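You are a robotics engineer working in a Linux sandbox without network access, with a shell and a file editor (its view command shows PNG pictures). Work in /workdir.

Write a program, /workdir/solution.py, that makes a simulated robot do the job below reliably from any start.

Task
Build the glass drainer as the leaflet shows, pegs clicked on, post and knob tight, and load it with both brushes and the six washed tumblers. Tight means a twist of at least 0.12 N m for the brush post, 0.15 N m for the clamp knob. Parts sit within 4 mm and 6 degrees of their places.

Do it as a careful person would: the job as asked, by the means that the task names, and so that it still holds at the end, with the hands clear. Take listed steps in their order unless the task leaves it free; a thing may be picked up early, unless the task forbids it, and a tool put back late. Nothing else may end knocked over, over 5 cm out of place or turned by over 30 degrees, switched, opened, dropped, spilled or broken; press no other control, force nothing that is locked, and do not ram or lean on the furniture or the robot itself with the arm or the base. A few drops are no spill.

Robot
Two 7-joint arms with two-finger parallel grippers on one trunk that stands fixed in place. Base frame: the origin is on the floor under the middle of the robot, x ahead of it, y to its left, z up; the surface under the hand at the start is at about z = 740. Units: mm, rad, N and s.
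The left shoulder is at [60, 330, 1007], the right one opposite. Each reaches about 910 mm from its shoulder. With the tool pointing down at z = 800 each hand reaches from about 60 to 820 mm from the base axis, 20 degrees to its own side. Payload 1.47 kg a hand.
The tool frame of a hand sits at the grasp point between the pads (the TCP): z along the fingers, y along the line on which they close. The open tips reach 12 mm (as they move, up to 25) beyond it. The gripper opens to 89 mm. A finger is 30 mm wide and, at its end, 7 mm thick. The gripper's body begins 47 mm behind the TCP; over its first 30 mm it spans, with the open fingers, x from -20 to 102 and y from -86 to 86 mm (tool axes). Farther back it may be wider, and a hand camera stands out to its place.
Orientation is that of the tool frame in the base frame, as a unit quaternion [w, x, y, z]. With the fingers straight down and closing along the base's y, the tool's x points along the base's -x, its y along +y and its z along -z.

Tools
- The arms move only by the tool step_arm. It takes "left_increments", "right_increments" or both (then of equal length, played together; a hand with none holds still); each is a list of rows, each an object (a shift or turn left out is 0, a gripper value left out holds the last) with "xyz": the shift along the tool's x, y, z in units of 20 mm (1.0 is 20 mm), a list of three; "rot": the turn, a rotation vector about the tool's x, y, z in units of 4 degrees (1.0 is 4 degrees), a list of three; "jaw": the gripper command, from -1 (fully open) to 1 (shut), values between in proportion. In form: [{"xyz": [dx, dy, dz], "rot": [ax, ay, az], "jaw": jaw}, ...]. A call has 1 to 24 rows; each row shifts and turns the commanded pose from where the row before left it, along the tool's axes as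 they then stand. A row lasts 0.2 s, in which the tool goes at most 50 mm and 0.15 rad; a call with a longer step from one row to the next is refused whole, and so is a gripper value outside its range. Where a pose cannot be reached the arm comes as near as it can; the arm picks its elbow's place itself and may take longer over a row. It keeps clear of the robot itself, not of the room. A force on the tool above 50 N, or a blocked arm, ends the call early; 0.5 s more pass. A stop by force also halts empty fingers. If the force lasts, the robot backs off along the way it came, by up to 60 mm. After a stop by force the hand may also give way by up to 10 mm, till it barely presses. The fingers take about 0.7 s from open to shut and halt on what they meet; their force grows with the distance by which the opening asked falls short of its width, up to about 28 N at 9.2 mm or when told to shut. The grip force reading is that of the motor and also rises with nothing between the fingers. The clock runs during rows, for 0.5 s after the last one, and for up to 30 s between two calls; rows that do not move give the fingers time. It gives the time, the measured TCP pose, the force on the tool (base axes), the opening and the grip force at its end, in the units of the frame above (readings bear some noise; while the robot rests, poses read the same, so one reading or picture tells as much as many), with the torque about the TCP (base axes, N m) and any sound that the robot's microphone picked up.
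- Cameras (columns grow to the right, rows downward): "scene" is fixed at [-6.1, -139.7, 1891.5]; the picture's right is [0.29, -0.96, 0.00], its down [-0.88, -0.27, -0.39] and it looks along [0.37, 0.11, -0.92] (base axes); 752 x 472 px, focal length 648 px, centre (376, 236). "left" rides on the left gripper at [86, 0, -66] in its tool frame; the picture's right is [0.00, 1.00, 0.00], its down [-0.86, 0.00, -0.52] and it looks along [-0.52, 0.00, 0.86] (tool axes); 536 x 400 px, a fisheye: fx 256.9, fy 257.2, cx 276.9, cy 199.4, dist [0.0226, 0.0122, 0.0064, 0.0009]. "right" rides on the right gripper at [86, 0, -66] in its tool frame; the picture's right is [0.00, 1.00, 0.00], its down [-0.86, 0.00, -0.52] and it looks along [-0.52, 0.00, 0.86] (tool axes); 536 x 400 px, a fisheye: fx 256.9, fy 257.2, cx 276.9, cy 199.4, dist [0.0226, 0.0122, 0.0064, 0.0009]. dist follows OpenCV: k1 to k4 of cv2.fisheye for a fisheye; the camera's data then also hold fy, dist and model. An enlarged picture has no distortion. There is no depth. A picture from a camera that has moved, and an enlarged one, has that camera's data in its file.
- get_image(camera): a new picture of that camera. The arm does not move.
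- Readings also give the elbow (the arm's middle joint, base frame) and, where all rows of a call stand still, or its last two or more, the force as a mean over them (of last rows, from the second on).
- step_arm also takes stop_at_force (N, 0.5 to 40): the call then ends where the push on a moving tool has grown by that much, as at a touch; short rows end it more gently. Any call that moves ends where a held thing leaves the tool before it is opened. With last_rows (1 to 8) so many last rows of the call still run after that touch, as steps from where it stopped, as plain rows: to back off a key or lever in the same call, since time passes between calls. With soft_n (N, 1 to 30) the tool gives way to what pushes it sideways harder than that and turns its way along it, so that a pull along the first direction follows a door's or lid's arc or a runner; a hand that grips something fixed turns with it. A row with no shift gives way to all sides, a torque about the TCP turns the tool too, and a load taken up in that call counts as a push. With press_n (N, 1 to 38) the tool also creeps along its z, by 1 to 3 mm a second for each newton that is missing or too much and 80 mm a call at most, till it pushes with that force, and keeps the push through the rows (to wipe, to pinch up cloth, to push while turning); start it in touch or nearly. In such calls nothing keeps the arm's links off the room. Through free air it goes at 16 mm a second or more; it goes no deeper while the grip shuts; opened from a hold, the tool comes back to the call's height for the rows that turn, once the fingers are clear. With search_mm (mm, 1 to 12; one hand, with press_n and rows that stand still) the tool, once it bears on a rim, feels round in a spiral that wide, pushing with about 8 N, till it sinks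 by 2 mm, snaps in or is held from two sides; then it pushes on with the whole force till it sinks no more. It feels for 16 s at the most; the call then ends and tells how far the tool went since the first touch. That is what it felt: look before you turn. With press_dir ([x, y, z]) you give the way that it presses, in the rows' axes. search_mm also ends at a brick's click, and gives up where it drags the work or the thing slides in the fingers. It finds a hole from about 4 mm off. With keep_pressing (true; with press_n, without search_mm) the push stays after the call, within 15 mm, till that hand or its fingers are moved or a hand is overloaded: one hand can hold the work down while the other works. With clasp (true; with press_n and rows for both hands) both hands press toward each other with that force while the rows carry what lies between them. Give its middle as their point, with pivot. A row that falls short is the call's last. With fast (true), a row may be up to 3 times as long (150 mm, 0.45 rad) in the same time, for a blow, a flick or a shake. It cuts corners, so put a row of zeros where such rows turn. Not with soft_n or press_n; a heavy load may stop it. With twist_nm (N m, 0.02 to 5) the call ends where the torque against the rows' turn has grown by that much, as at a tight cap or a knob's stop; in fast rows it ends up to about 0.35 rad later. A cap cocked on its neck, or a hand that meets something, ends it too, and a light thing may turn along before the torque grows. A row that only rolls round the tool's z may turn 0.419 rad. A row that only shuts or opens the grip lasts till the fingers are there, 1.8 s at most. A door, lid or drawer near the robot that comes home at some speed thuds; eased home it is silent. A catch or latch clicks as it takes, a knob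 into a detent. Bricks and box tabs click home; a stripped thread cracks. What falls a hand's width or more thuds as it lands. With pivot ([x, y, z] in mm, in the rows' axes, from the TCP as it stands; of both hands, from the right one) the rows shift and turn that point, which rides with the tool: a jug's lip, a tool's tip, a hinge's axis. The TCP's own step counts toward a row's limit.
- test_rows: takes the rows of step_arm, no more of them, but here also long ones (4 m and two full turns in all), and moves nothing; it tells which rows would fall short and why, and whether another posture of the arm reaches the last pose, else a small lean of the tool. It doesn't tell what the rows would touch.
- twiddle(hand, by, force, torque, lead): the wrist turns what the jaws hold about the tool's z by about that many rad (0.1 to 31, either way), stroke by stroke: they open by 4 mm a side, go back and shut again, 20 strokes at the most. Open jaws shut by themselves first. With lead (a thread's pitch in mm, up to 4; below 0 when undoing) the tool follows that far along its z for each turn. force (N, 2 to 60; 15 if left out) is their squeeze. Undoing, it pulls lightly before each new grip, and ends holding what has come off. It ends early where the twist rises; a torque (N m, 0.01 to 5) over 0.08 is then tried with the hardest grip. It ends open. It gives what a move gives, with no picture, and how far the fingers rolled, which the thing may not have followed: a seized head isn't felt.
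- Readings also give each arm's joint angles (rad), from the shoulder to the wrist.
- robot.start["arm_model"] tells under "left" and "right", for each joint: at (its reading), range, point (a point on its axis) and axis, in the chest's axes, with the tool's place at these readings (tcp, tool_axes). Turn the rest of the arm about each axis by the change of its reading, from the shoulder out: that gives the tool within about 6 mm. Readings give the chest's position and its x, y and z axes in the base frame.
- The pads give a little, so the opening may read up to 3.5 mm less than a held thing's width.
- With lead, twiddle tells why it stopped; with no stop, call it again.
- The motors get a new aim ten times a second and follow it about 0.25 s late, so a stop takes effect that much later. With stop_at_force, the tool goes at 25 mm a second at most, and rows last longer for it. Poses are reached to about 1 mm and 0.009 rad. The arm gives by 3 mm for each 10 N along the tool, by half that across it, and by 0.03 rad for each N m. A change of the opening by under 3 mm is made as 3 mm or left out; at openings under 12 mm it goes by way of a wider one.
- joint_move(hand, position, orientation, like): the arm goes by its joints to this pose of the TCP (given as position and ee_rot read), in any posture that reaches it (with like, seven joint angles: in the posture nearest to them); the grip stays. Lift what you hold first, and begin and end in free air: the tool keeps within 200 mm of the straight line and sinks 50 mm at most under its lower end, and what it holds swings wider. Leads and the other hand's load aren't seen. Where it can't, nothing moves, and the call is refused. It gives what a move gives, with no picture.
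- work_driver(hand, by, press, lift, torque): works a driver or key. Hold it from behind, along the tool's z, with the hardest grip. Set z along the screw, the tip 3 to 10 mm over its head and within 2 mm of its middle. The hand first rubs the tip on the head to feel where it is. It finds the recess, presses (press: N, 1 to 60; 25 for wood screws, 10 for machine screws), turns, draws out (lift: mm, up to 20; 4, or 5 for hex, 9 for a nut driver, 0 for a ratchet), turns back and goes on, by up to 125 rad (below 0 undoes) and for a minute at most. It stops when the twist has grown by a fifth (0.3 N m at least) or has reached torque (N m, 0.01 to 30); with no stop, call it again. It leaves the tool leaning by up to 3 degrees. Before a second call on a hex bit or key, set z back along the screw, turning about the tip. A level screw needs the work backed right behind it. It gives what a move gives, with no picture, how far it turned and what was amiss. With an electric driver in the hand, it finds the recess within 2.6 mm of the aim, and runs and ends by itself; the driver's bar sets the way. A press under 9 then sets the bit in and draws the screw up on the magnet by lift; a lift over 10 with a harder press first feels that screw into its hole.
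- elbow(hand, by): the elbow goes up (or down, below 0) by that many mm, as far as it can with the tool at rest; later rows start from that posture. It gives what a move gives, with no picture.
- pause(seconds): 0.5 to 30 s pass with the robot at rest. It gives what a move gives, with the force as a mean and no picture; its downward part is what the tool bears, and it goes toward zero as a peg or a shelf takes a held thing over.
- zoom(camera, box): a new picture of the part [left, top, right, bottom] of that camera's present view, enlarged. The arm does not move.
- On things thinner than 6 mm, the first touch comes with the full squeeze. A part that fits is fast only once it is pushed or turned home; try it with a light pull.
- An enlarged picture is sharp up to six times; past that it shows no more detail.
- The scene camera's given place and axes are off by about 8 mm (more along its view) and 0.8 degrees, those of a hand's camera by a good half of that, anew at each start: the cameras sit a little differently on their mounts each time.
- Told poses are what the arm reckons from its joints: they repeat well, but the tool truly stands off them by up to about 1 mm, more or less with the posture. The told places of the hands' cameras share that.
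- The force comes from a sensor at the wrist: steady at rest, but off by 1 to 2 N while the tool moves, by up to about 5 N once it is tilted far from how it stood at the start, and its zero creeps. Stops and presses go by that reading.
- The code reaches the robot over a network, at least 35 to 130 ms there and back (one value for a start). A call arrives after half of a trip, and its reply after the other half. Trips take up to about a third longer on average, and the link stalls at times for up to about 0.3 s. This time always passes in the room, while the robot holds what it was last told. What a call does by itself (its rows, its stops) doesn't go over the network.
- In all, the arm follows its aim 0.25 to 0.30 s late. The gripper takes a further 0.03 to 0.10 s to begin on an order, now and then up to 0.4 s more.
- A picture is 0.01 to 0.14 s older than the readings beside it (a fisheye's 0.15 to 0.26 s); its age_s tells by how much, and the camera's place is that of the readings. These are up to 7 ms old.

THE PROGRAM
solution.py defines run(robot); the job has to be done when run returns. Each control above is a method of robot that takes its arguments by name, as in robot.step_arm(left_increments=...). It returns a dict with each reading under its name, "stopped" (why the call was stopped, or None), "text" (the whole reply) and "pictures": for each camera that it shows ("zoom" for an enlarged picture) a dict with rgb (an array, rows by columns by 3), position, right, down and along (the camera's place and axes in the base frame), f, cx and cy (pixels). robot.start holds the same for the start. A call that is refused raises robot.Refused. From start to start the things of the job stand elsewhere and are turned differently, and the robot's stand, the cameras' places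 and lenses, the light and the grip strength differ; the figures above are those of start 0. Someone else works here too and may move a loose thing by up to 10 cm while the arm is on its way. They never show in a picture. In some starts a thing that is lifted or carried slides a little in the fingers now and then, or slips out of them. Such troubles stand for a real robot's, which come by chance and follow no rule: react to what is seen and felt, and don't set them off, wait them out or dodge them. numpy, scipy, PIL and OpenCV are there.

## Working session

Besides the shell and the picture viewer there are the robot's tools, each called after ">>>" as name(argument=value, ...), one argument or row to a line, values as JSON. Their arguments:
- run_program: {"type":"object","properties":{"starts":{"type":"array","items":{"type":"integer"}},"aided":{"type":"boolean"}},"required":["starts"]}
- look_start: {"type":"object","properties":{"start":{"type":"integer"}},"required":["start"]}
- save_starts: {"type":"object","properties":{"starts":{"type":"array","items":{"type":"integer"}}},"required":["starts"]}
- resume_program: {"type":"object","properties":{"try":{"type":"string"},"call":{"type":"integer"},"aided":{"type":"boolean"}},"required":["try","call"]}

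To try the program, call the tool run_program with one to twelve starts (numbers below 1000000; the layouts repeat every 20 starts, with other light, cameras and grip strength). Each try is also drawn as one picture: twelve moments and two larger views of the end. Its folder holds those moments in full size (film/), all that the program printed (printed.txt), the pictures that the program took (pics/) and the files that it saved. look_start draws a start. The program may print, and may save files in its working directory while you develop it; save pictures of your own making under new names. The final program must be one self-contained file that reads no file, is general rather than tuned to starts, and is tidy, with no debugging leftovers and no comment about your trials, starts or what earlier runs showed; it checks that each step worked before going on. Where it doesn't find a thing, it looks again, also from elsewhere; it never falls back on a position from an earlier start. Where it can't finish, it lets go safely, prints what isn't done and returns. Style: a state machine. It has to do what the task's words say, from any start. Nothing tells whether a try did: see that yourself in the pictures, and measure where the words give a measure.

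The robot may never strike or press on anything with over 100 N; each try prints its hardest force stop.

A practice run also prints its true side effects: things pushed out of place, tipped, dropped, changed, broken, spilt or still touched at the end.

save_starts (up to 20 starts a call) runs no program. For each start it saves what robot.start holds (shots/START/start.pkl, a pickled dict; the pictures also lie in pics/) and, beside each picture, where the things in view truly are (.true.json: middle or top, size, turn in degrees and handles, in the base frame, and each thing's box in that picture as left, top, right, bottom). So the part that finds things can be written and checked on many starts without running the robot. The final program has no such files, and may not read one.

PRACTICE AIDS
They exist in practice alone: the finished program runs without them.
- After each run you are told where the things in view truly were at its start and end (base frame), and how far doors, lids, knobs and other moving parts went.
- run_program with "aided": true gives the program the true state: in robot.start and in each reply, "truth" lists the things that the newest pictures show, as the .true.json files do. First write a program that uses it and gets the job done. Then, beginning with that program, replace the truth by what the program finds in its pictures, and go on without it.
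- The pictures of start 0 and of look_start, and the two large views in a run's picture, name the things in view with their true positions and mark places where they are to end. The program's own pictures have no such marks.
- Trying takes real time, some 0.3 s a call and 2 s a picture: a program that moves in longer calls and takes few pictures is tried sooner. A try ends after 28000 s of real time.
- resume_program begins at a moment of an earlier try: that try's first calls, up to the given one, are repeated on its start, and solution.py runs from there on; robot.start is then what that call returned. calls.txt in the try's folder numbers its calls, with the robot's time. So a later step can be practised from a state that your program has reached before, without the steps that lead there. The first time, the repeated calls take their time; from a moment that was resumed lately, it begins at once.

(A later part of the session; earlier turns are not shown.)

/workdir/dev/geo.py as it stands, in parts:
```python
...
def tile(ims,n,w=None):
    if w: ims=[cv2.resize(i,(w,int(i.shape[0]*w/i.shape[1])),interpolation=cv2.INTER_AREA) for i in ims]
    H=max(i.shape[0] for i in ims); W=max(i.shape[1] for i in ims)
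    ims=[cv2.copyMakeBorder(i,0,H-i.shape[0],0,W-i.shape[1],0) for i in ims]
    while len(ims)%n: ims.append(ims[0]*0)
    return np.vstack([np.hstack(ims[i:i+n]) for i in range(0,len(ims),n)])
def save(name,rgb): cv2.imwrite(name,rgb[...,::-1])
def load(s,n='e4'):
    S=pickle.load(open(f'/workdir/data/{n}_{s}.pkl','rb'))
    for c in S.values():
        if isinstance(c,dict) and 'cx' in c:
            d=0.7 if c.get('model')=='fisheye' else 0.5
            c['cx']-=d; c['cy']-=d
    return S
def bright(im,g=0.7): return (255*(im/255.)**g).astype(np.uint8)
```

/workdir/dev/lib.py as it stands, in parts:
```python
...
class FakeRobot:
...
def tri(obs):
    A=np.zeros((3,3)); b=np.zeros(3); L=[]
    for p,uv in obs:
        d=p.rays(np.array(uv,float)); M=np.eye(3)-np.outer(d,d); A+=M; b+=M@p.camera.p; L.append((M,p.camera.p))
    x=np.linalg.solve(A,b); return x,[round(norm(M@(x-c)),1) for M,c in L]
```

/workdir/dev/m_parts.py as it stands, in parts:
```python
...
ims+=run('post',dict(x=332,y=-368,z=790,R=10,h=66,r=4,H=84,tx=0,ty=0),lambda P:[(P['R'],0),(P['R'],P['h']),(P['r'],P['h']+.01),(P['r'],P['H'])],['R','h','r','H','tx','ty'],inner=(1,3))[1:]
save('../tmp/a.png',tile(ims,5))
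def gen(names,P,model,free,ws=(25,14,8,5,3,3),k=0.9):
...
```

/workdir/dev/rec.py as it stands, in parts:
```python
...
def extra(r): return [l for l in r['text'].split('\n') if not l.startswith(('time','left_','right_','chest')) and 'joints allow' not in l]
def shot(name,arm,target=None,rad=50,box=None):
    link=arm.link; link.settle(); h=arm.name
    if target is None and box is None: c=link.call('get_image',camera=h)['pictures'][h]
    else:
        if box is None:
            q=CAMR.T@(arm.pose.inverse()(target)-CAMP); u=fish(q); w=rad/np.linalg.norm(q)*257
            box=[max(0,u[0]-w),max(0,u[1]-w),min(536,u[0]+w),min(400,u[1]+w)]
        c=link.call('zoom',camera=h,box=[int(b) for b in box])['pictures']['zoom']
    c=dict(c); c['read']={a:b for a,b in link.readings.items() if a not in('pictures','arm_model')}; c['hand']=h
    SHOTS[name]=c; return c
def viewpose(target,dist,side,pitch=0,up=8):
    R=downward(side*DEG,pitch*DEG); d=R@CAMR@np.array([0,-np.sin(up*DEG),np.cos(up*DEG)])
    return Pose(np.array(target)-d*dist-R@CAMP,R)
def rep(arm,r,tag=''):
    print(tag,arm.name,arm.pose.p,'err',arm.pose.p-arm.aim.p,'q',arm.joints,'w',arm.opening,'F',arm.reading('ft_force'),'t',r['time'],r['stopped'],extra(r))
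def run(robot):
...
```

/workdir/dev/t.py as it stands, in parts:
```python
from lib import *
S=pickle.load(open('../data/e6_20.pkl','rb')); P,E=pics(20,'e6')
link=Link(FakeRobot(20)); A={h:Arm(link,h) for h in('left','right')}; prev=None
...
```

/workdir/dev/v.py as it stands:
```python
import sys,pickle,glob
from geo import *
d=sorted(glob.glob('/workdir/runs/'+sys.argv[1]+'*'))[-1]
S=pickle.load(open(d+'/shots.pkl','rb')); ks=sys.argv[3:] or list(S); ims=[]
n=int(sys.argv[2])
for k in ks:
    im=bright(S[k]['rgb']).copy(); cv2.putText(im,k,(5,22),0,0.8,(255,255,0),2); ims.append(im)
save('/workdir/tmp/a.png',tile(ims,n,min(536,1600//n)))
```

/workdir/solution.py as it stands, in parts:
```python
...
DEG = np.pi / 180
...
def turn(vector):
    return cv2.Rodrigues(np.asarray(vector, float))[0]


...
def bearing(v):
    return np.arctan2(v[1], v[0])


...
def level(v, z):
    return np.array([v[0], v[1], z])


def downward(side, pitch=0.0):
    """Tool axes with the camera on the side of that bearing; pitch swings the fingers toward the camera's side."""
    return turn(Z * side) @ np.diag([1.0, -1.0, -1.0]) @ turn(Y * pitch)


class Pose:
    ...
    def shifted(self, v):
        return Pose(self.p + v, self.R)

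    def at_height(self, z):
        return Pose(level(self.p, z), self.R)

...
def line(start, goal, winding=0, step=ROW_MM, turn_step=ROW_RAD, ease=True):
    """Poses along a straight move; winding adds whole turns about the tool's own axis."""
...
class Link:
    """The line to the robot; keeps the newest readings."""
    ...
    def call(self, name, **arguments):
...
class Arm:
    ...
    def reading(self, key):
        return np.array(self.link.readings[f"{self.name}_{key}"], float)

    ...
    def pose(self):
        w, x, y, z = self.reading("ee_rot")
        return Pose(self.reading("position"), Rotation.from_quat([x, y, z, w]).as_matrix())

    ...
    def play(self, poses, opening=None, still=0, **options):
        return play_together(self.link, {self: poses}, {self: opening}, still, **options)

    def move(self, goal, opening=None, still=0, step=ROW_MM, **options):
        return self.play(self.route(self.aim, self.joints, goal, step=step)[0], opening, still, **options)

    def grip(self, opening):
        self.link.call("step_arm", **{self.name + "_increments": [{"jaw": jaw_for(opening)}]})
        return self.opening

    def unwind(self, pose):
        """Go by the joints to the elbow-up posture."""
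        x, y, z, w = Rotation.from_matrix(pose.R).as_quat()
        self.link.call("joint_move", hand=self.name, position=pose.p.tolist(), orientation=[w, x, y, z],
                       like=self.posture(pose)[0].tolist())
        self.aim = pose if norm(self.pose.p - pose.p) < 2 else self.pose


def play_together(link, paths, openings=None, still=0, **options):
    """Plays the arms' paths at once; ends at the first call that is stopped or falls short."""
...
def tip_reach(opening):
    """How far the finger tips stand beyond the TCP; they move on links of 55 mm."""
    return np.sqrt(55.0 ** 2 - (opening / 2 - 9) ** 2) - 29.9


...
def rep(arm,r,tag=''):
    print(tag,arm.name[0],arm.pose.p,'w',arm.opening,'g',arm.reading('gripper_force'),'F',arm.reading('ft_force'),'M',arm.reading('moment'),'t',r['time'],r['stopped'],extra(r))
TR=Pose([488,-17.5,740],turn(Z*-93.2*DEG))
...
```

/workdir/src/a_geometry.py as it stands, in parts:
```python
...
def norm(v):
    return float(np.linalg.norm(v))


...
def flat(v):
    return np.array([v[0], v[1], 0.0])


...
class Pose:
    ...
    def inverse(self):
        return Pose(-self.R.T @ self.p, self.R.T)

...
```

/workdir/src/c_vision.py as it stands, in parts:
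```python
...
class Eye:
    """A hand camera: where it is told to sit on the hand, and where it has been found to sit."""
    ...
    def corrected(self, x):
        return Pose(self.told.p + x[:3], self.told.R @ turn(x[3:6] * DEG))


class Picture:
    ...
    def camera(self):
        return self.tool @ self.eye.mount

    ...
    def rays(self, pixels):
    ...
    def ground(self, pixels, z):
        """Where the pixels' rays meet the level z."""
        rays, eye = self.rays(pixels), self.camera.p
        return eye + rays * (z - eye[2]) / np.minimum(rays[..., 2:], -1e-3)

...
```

>>> run_program(
  starts=[20],
)

```text
start 20: the program ran to its end; ended at 76 s after 49 calls; force stops 0; side effects: none; picture: runs/012_start20/film.png
truly, at the start (base frame, mm): 
truly, at the end (base frame, mm): 
low corner [741.14 751.4 ]
down r [ 563.3 -236.9  769.3] w 40.0 g 0.1 F [ 0.2 -0.1  0.1] M [0.   0.   0.01] t 15.7 None []
grip r [ 563.4 -236.9  769.6] w 13.9 g 25.2 F [0.2 0.1 0.3] M [0.   0.   0.02] t 17.0 None []
lift r [ 562.9 -236.6  850.1] w 13.9 g 24.9 F [-0.1 -0.1 -0.1] M [ 0.01 -0.02 -0.01] t 18.4 None []
tau 22.99999999999998
turned r [ 526.8 -240.1  910.4] w 13.9 g 24.9 F [-0.1  0.3  0.2] M [ 0.02  0.01 -0.09] t 23.3 None []
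set r [ 526.  -240.2  790.6] w 13.9 g 24.6 F [0.1 0.1 0.2] M [ 0.04  0.04 -0.06] t 29.8 None []
grip2 r [ 528.2 -240.6  782.4] w 13.9 g 25.1 F [0.6 0.1 0.1] M [-0.03  0.08  0.  ] t 48.4 None []
above r [442.5 -54.2 808.4] w 13.9 g 24.2 F [ 0.7  0.3 -0.1] M [-0.05  0.09  0.  ] t 59.6 None []
touch r [442.9 -54.1 803.8] w 13.9 g 24.6 F [ 0.6  0.3 -0.1] M [-0.05  0.09  0.01] t 62.3 stopped in row 2 (right hand): the force on the tool changed by as much as was asked; the commanded pose now lies on the row's line, as far along as the tool got ["stopped in row 2 (right hand): the force on the tool changed by as much as was asked; the commanded pose now lies on the row's line, as far along as the tool got"]
press r [442.9 -55.7 793.3] w 13.9 g 25.0 F [0.3 0.1 0.2] M [-0.04  0.04  0.  ] t 67.7 stopped in row 10 (right hand): it sank and bears again, or is held from two sides; the commanded pose is now the measured one ['the right tool went since the first touch: [0.0, -1.6, -10.5]', 'heard: snap', 'stopped in row 10 (right hand): it sank and bears again, or is held from two sides; the commanded pose is now the measured one']
pause r [442.9 -55.7 793.3] w 13.9 g 25.2 F [0.1 0.1 0.4] M [-0.04  0.05 -0.01] t 70.3 None []
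pull r [441.8 -56.1 793.3] w 13.9 g 25.2 F [-1.9 -1.3 -0.3] M [-0.05  0.12  0.  ] t 71.3 stopped in row 1 (right hand): the force on the tool changed by as much as was asked; the commanded pose now lies on the row's line, as far along as the tool got ["stopped in row 1 (right hand): the force on the tool changed by as much as was asked; the commanded pose now lies on the row's line, as far along as the tool got"]
```

```bash
cd /workdir/dev; python v.py 012 4; cat ../runs/012_start20/calls.txt | cut -c1-150
```

```text
1 1.8 s step_arm
2 5.2 s joint_move
3 8.4 s joint_move
4 10.9 s step_arm
5 12.6 s step_arm
6 13.9 s pause
7 14.0 s zoom
8 15.7 s step_arm
9 17.0 s step_arm
10 18.4 s step_arm
11 19.8 s pause
12 19.9 s zoom
13 23.3 s step_arm
14 27.4 s step_arm
15 29.8 s step_arm
16 31.1 s pause
17 31.2 s zoom
18 32.5 s step_arm
19 33.9 s pause
20 34.0 s zoom
21 35.5 s step_arm
22 39.4 s step_arm
23 43.4 s step_arm
24 44.7 s pause
25 44.9 s zoom
26 46.9 s step_arm
27 48.4 s step_arm
28 49.9 s step_arm
29 51.2 s pause
30 51.3 s zoom
31 53.4 s step_arm
32 54.7 s pause
33 54.9 s zoom
34 58.2 s step_arm
35 59.6 s step_arm
36 61.0 s pause
37 61.1 s zoom
38 62.3 s step_arm
39 63.6 s pause
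40 63.8 s zoom
41 67.7 s step_arm
42 69.0 s pause
43 69.2 s zoom
44 70.3 s pause
45 71.3 s step_arm
46 72.6 s step_arm
47 74.1 s step_arm
48 75.4 s pause
49 75.5 s zoom
```

View /workdir/tmp/a.png

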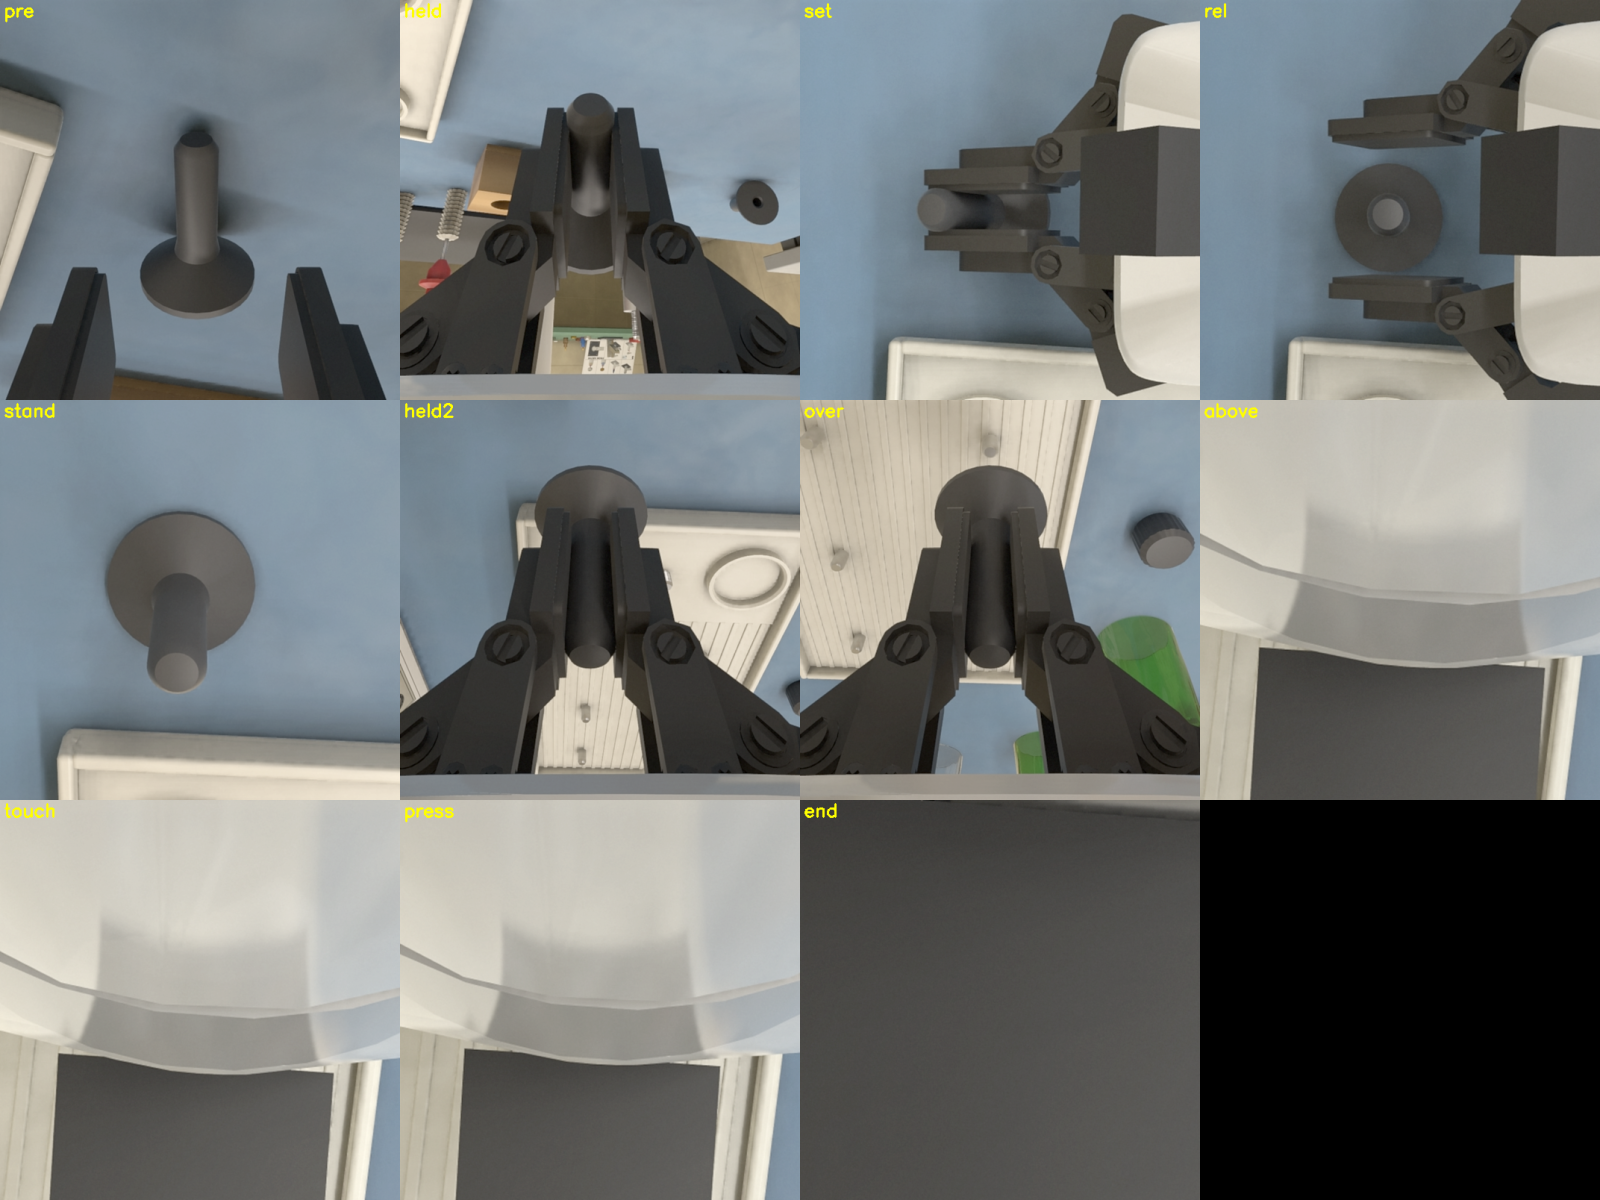

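```bash
cd /workdir; cat > dev/xh.py <<'E'
def rep(arm,r,tag=''):
    print(tag,arm.name[0],arm.pose.p,'yaw',round(bearing(arm.pose.R[:,0])/DEG,1),'w',arm.opening,'g',arm.reading('gripper_force'),'F',arm.reading('ft_force'),'M',arm.reading('moment'),'t',r['time'],extra(r))
TR=Pose([488,-17.5,740],turn(Z*-93.2*DEG))
def back(p,d): return p.shifted(-d*p.axis)
def begin(robot):
    fresh=robot.start['time']<0.1
    if 'arm_model' not in robot.start: robot.start['arm_model']=pickle.load(open('/workdir/shots/0/start.pkl','rb'))['arm_model']; print('model loaded')
    link=Link(robot); L=Arm(link,'left'); R=Arm(link,'right'); A=(L,R)
    if fresh:
        r=play_together(link,{a:line(a.aim,Pose([400,300*a.side,1080],a.aim.R)) for a in A})
        for a in A: a.unwind(Pose([330,430*a.side,1050],downward(0)))
    return link,L,R
HB=[170,160,390,380]
E
cat > dev/mk.sh <<'E'
#!/bin/bash
cd /workdir; cat src/*.py dev/rec.py dev/xh.py dev/$1.py > solution.py; python -c "import ast;ast.parse(open('/workdir/solution.py').read())"
E
cat > dev/x2.py <<'E'
def main(robot):
    link,L,R=begin(robot)
    ps=TR([124.6,0,0])
    L.move(viewpose(ps+40*Z,480,-90,82,up=10)); rep(L,link.readings,'watch')
    D=downward(0); c=np.array([311,-101.7,740]); G=Pose(c+(8+tip_reach(42))*Z,D)
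    R.move(G.at_height(900),opening=62); r=R.move(G,step=25); R.grip(0); rep(R,link.readings,'cup')
    R.move(G.shifted(60*Z)); shot('cup',R,box=HB)
    G2=Pose(TR([124.6,-54.3,8+tip_reach(42)+11]),D)
    R.move(G2.shifted(40*Z)); R.move(G2.shifted(7*Z)); r=R.move(G2.shifted(-8*Z),stop_at_force=3); rep(R,r,'cup down'); shot('cup2',L,ps+30*Z,90)
    R.grip(55); R.move(G2.at_height(950))
    p=np.array([331.7,-368.8,740]); G=Pose(p+(110.7-30+tip_reach(20))*Z,downward(-10*DEG))
    R.move(G.at_height(950),opening=45); r=R.move(G,step=25); R.grip(0); rep(R,link.readings,'post')
    r=R.move(G.shifted(70*Z),step=15); rep(R,r,'up'); shot('post',R,box=HB)
    G2=Pose(level(ps,G.p[2]+28),D)
    R.move(G2.shifted(40*Z)); r=R.move(G2); rep(R,r,'above'); shot('post1',L,ps+50*Z,90); shot('post1z',L,ps+25*Z,35)
    r=R.move(G2.shifted(-25*Z),stop_at_force=3); rep(R,r,'touch'); shot('post2z',L,ps+25*Z,35)
    r=R.play([],still=5,press_n=8,search_mm=4); rep(R,r,'search'); shot('post3z',L,ps+25*Z,35)
    for i in range(3):
        r=link.call('twiddle',hand='right',by=12,torque=0.2,lead=1.5,force=20); R.aim=R.pose; rep(R,r,'tw'); shot(f'tw{i}',L,ps+25*Z,35)
    shot('end',L,ps+30*Z,120)
E
dev/mk.sh x2
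```

```text
(no output)
```

>>> run_program(
  starts=[20],
)

```text
start 20: the program ran to its end; ended at 182 s after 44 calls; force stops 0; side effects: none; picture: runs/013_start20/film.png
truly, at the start (base frame, mm): 
truly, at the end (base frame, mm): 
watch l [481.  223.2 920.2] yaw -90.8 w 88.7 g 0.0 F [ 1.4 -0.9  0.1] M [ 0.02  0.01 -0.18] t 12.7 []
cup r [ 310.9 -101.5  772.2] yaw -0.2 w 41.7 g 24.5 F [ 0.  -0.1  0. ] M [0.01 0.   0.01] t 19.6 []
cup down r [ 427.2 -139.   784.1] yaw -0.2 w 41.7 g 24.7 F [0.1 0.1 1.1] M [-0.06  0.03  0.01] t 27.0 ["stopped in row 1 (right hand): the force on the tool changed by as much as was asked; the commanded pose now lies on the row's line, as far along as the tool got"]
post r [ 332.7 -370.   846.6] yaw -9.6 w 19.6 g 25.1 F [ 0.3 -0.1  0.2] M [-0.03  0.03  0.  ] t 37.0 []
up r [ 332.6 -369.8  915.8] yaw -9.8 w 19.6 g 24.6 F [ 0.4  0.3 -0.5] M [-0.05  0.05  0.  ] t 39.1 []
above r [ 481.4 -141.9  873.9] yaw 0.0 w 19.6 g 24.5 F [ 0.2  0.  -0.7] M [-0.01  0.02  0.  ] t 44.3 []
touch r [ 481.8 -142.2  857.4] yaw -0.0 w 19.6 g 24.9 F [0.4 0.  0.7] M [-0.09  0.   -0.01] t 47.6 ["stopped in row 4 (right hand): the force on the tool changed by as much as was asked; the commanded pose now lies on the row's line, as far along as the tool got"]
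search r [ 476.2 -151.   856.4] yaw -2.2 w 19.6 g 25.2 F [8.9 0.4 4.8] M [-0.02  0.06 -0.12] t 65.7 ['the right tool went since the first touch: [-5.6, -8.7, -1.0]']
tw r [ 468.6 -151.4  854. ] yaw 29.8 w 29.6 g 0.1 F [1.1 0.3 0.3] M [-0.04  0.14  0.01] t 115.6 ['fingers rolled: 12.008', 'strokes: 6']
tw r [ 469.  -151.   851.8] yaw -117.6 w 29.6 g 0.1 F [0.5 0.2 0.2] M [-0.05  0.07  0.  ] t 156.2 ['fingers rolled: 12.008', 'strokes: 5']
tw r [ 469.4 -150.8  851.5] yaw -19.2 w 29.9 g 0.2 F [ 0.7 -0.1  0.4] M [0.   0.09 0.  ] t 180.9 ['fingers rolled: 2.443', 'strokes: 3', 'stopped: the twist at the wrist rose to the torque asked for']
```

```bash
cd /workdir/dev; python v.py 013 4; cat ../runs/013_start20/calls.txt | tr '\n' ';'
```

```text
1 1.9 s step_arm;2 5.2 s joint_move;3 8.4 s joint_move;4 12.7 s step_arm;5 15.4 s step_arm;6 17.7 s step_arm;7 19.6 s step_arm;8 21.1 s step_arm;9 22.4 s pause;10 22.6 s zoom;11 24.2 s step_arm;12 25.7 s step_arm;13 27.0 s step_arm;14 28.3 s pause;15 28.4 s zoom;16 29.5 s step_arm;17 31.4 s step_arm;18 33.7 s step_arm;19 35.7 s step_arm;20 37.0 s step_arm;21 39.1 s step_arm;22 40.4 s pause;23 40.5 s zoom;24 42.8 s step_arm;25 44.3 s step_arm;26 45.6 s pause;27 45.7 s zoom;28 45.9 s zoom;29 47.6 s step_arm;30 48.9 s pause;31 49.0 s zoom;32 65.7 s step_arm;33 67.0 s pause;34 67.1 s zoom;35 115.6 s twiddle;36 117.0 s pause;37 117.1 s zoom;38 156.2 s twiddle;39 157.6 s pause;40 157.7 s zoom;41 180.9 s twiddle;42 182.2 s pause;43 182.3 s zoom;44 182.4 s zoom;
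```

View /workdir/tmp/a.png

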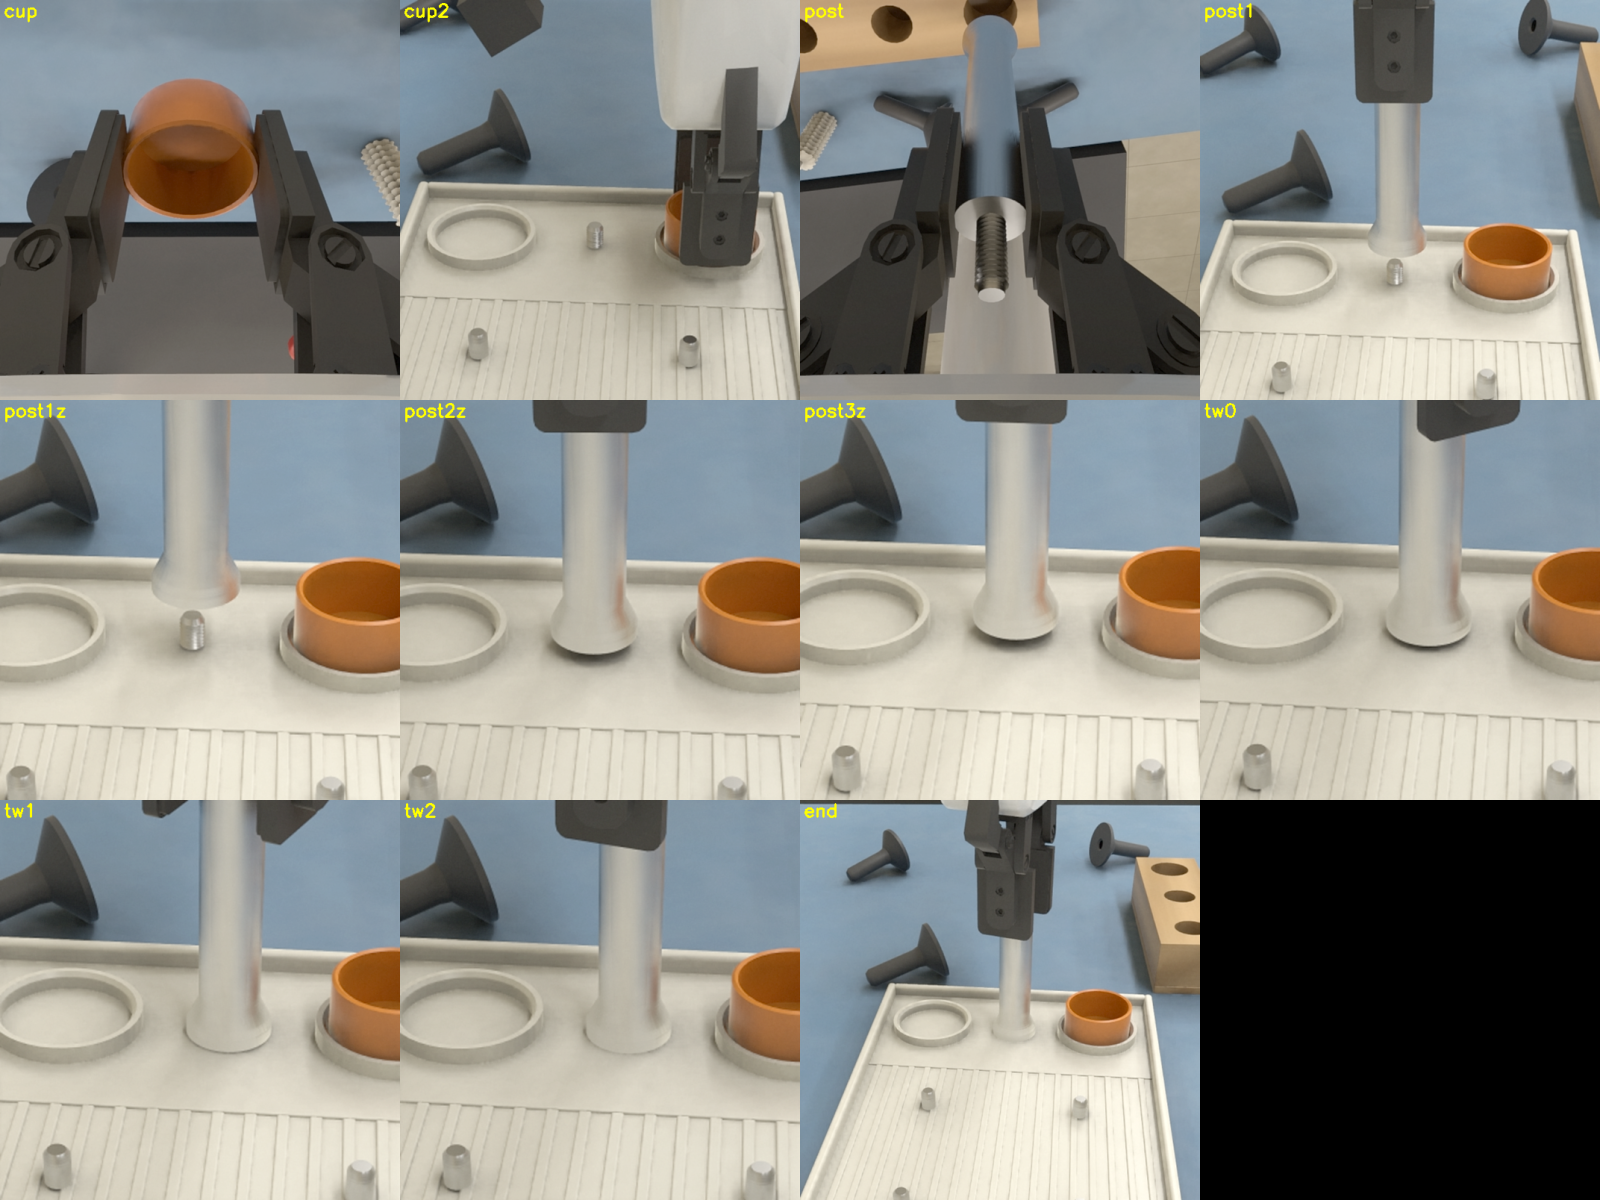

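```bash
cd /workdir/dev; python - <<'E'
from lib import *
r=FakeRobot(0); print(np.array(r.start['arm_model']['left']['range']).T)
S=pickle.load(open('../data/e6_20.pkl','rb')); print(list(S))
ims=[]
for k in ['plate0','plate1','plate2','knob0','knob1','clear0','clear1','clear3','green1']:
    im=bright(S[k]['rgb']).copy(); cv2.putText(im,k,(5,22),0,0.8,(255,255,0),2); ims.append(im)
save('../tmp/a.png',tile(ims,3))
E
```

```text
[[-3.05 -2.02 -3.05 -0.05 -3.05 -1.66 -3.05]
 [ 3.05  2.06  3.05  3.16  3.05  3.11  3.05]]
['peg0', 'peg1', 'peg2', 'peg3', 'knob0', 'knob1', 'cup0', 'cup1', 'brush0', 'brush1', 'brush2', 'post0', 'post1', 'post2', 'block0', 'block1', 'ring0', 'ring1', 'stud0', 'stud1', 'pstud0', 'plate1', 'plate2', 'green0', 'green1', 'green2', 'green3', 'clear0', 'clear1', 'clear2', 'clear3']Traceback (most recent call last):
  File "<stdin>", line 6, in <module>
KeyError: 'plate0'
```

View /workdir/tmp/a.png

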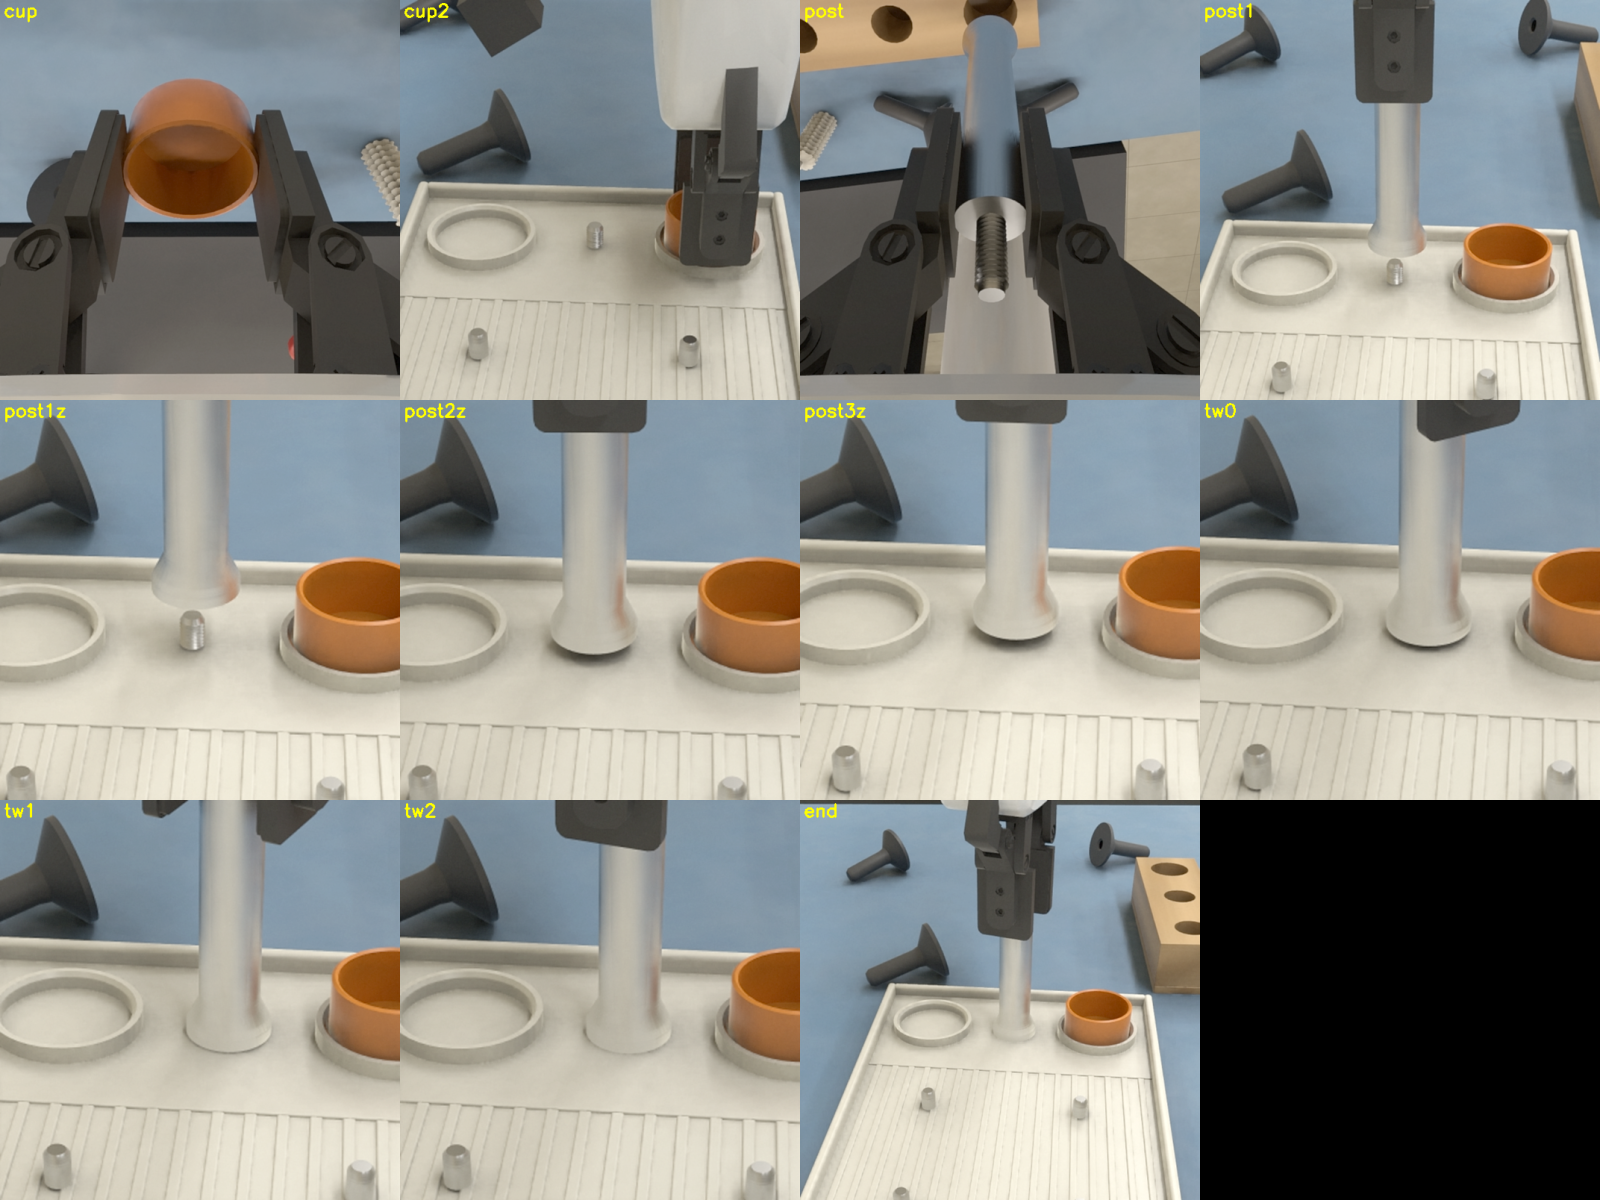

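```bash
cd /workdir/dev; python v.py 011 3 plate1 plate2 knob0 knob1 clear1 clear3
```

```text
(no output)
```

View /workdir/tmp/a.png

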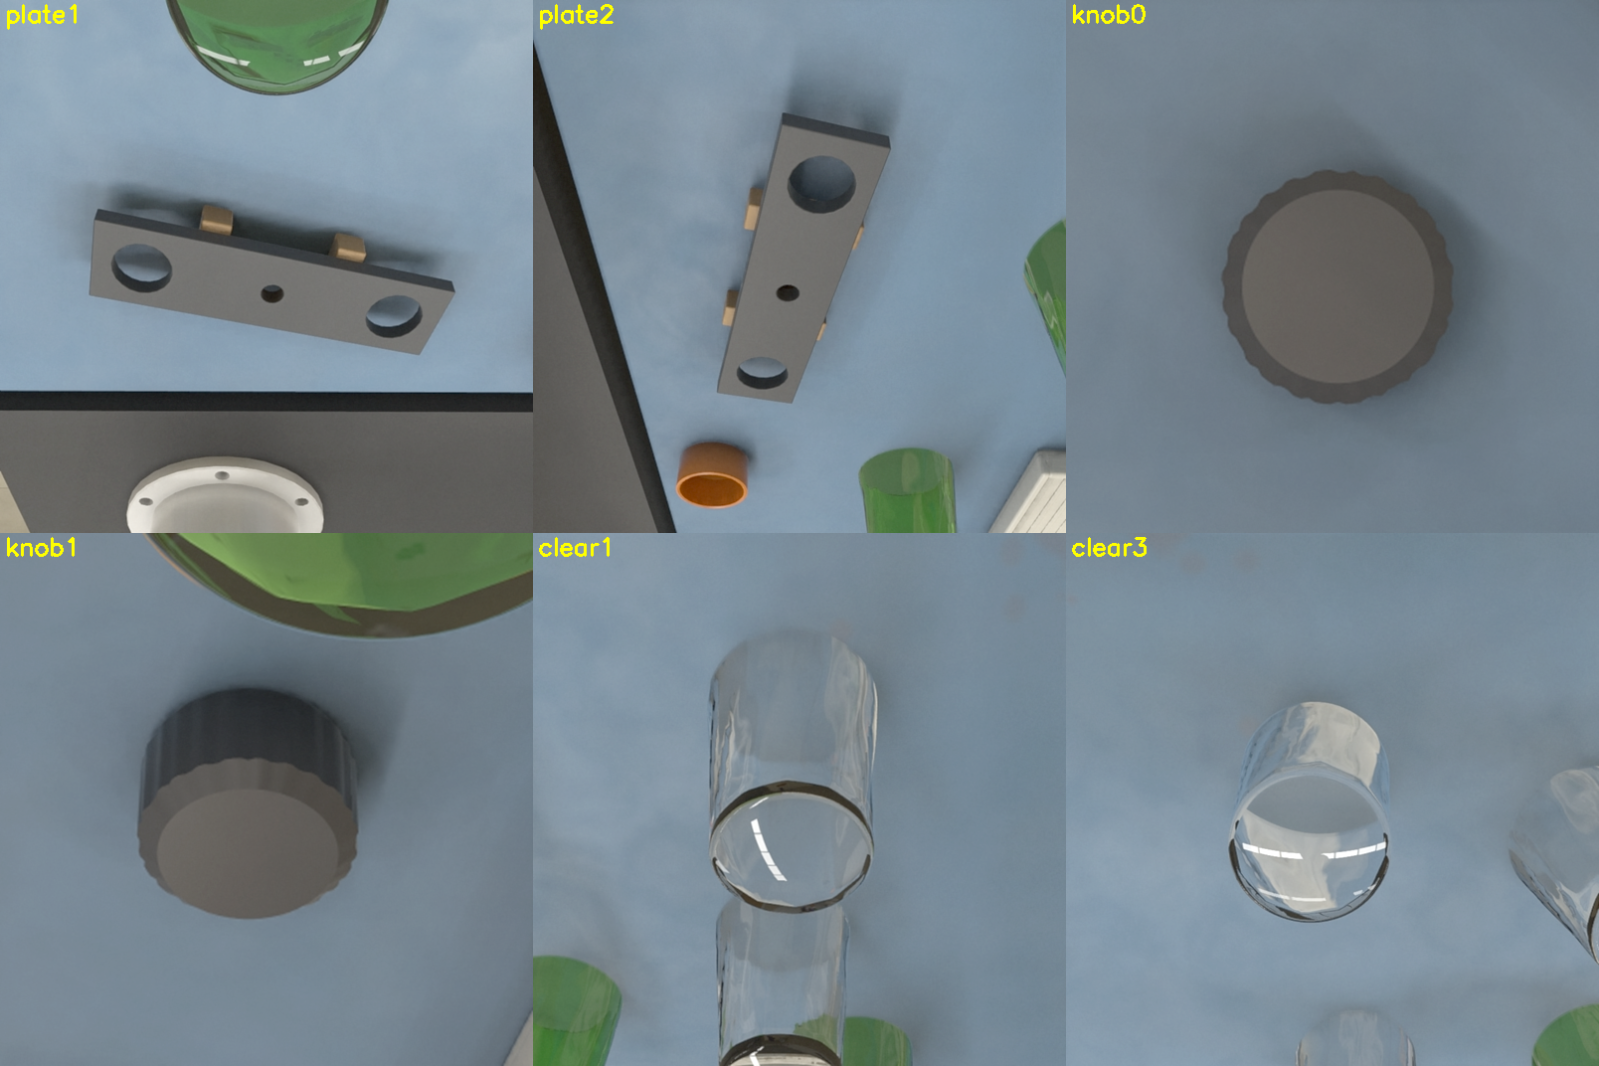

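```bash
cd /workdir/dev; cat > m6.py <<'E'
from lib import *
def p20(S):
    if isinstance(S,str): S=pickle.load(open(glob.glob(f'/workdir/runs/{S}*')[0]+'/shots.pkl','rb'))
    C=pickle.load(open('/workdir/dev/cal5_20.pkl','rb')); link=Link(FakeRobot(0)); out={}
    CAMR=np.array([[0,1,0],[-0.8554,0,-0.518],[-0.518,0,0.8554]]).T@turn(X*0.06*DEG); u,_,v=np.linalg.svd(CAMR); CAMR=u@v
    eyes={h:Eye(link.robot.start['pictures'][h],Arm(link,h).pose) for h in('left','right')}
    for h,e in eyes.items():
        e.told=Pose([86.,0,-66],CAMR); e.mount=e.corrected(np.array([C[h+str(i)] for i in range(6)]))
    for k,c in S.items():
        h=c['hand']; out[k]=Picture(c,eyes[h],c['read'][h+'_position'],c['read'][h+'_width']); out[k].raw=c['rgb']
    return out
if __name__=='__main__':
    P=p20('011'); s=536/533
    c,e=tri([(P['knob0'],(271*s,286*s)),(P['knob1'],(248*s,320*s))]); print(c,e)
    print(np.linalg.norm(P['knob0'].ground(np.array([[176,286],[367,286],[271,190],[271,382]])*s,c[2])-c,axis=1))
    for dz in (2,3,4): print(dz,np.linalg.norm(P['knob0'].ground(np.array([[157,286],[387,280],[271,170],[271,402]])*s,c[2]-dz)[:,:2]-c[:2],axis=1), np.linalg.norm(P['knob1'].ground(np.array([[248,225],[138,305],[357,305]])*s,c[2]-dz)[:,:2]-c[:2],axis=1))
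    print('bottom',norm(P['knob1'].ground(np.array([248,154.])*s,740)[:2]-c[:2]))
    T=Pose([258.4,303,740],turn(Z*76.5*DEG)).inverse()
    print('rails',T(P['plate1'].ground(np.array([[201,219],[231,223],[333,246],[365,251]])*s,754)),T(P['plate2'].ground(np.array([[745-533,227],[749-533,203],[723-533,322],[862-533,236]])*s,754)))
    for z in (753,754,755): print(z,T(P['plate1'].ground(np.array([[98,209],[453,281]])*s,z)))
    c,e=tri([(P['clear1'],((791-533)*s,(847-533)*s)),(P['clear3'],((1309-1066)*s,(842-533)*s))]); print(c,e)
    P=p20('013')
    s=536/400
    for k,u in (('post1z',(192,607-400)),('post1z',(152,581-400)),('post1z',(240,581-400)),('post1z',(165,550-400)),('post1z',(192,612-400)),('post1z',(192,650-400)),('post1z',(179,632-400)),('post1z',(205,632-400))):
        p=P[k]; d=p.rays(np.array(u)*s); n=flat(p.camera.p-[481.4,-141.9,0]); t=(np.array([481.4,-141.9,0])-p.camera.p)@n/(d@n); print(u,p.camera.p+t*d-[481.4,-141.9,740])
    print(p.camera.p, d)
E
python m6.py
```

```text
[338.87  15.84 758.59] [0.1, 0.1]
[12.84 13.05 12.9  12.91]
2 [15.53 15.91 15.74 15.68] [16.22 15.89 15.61]
3 [15.58 15.97 15.83 15.7 ] [15.33 15.95 15.64]
4 [15.63 16.04 15.92 15.73] [14.44 16.06 15.72]
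bottom 14.894265850585228
rails [[ 34.43 -24.41  14.  ]
 [ 22.83 -25.4   14.  ]
 [-18.94 -24.63  14.  ]
 [-32.22 -25.4   14.  ]] [[ 24.15  22.78  14.  ]
 [ 35.54  23.31  14.  ]
 [-30.29  22.9   14.  ]
 [ 30.62 -22.46  14.  ]]
753 [[ 73.36 -18.77  13.  ]
 [-73.9  -19.19  13.  ]]
754 [[ 73.24 -19.44  14.  ]
 [-73.36 -19.86  14.  ]]
755 [[ 73.11 -20.11  15.  ]
 [-72.82 -20.52  15.  ]]
[529.38 441.61 816.51] [0.5, 0.5]
(192, 207) [-0.39 -0.   27.2 ]
(152, 181) [12.19  0.   36.59]
(240, 181) [-15.48  -0.01  36.59]
(165, 150) [ 7.97  0.   47.49]
(192, 212) [-0.39 -0.   25.36]
(192, 250) [-0.39 -0.   11.13]
(179, 232) [ 3.8   0.   17.94]
(205, 232) [-4.58 -0.   17.94]
[ 481.23  271.54 1011.56] [-0.01 -0.85 -0.52]
```

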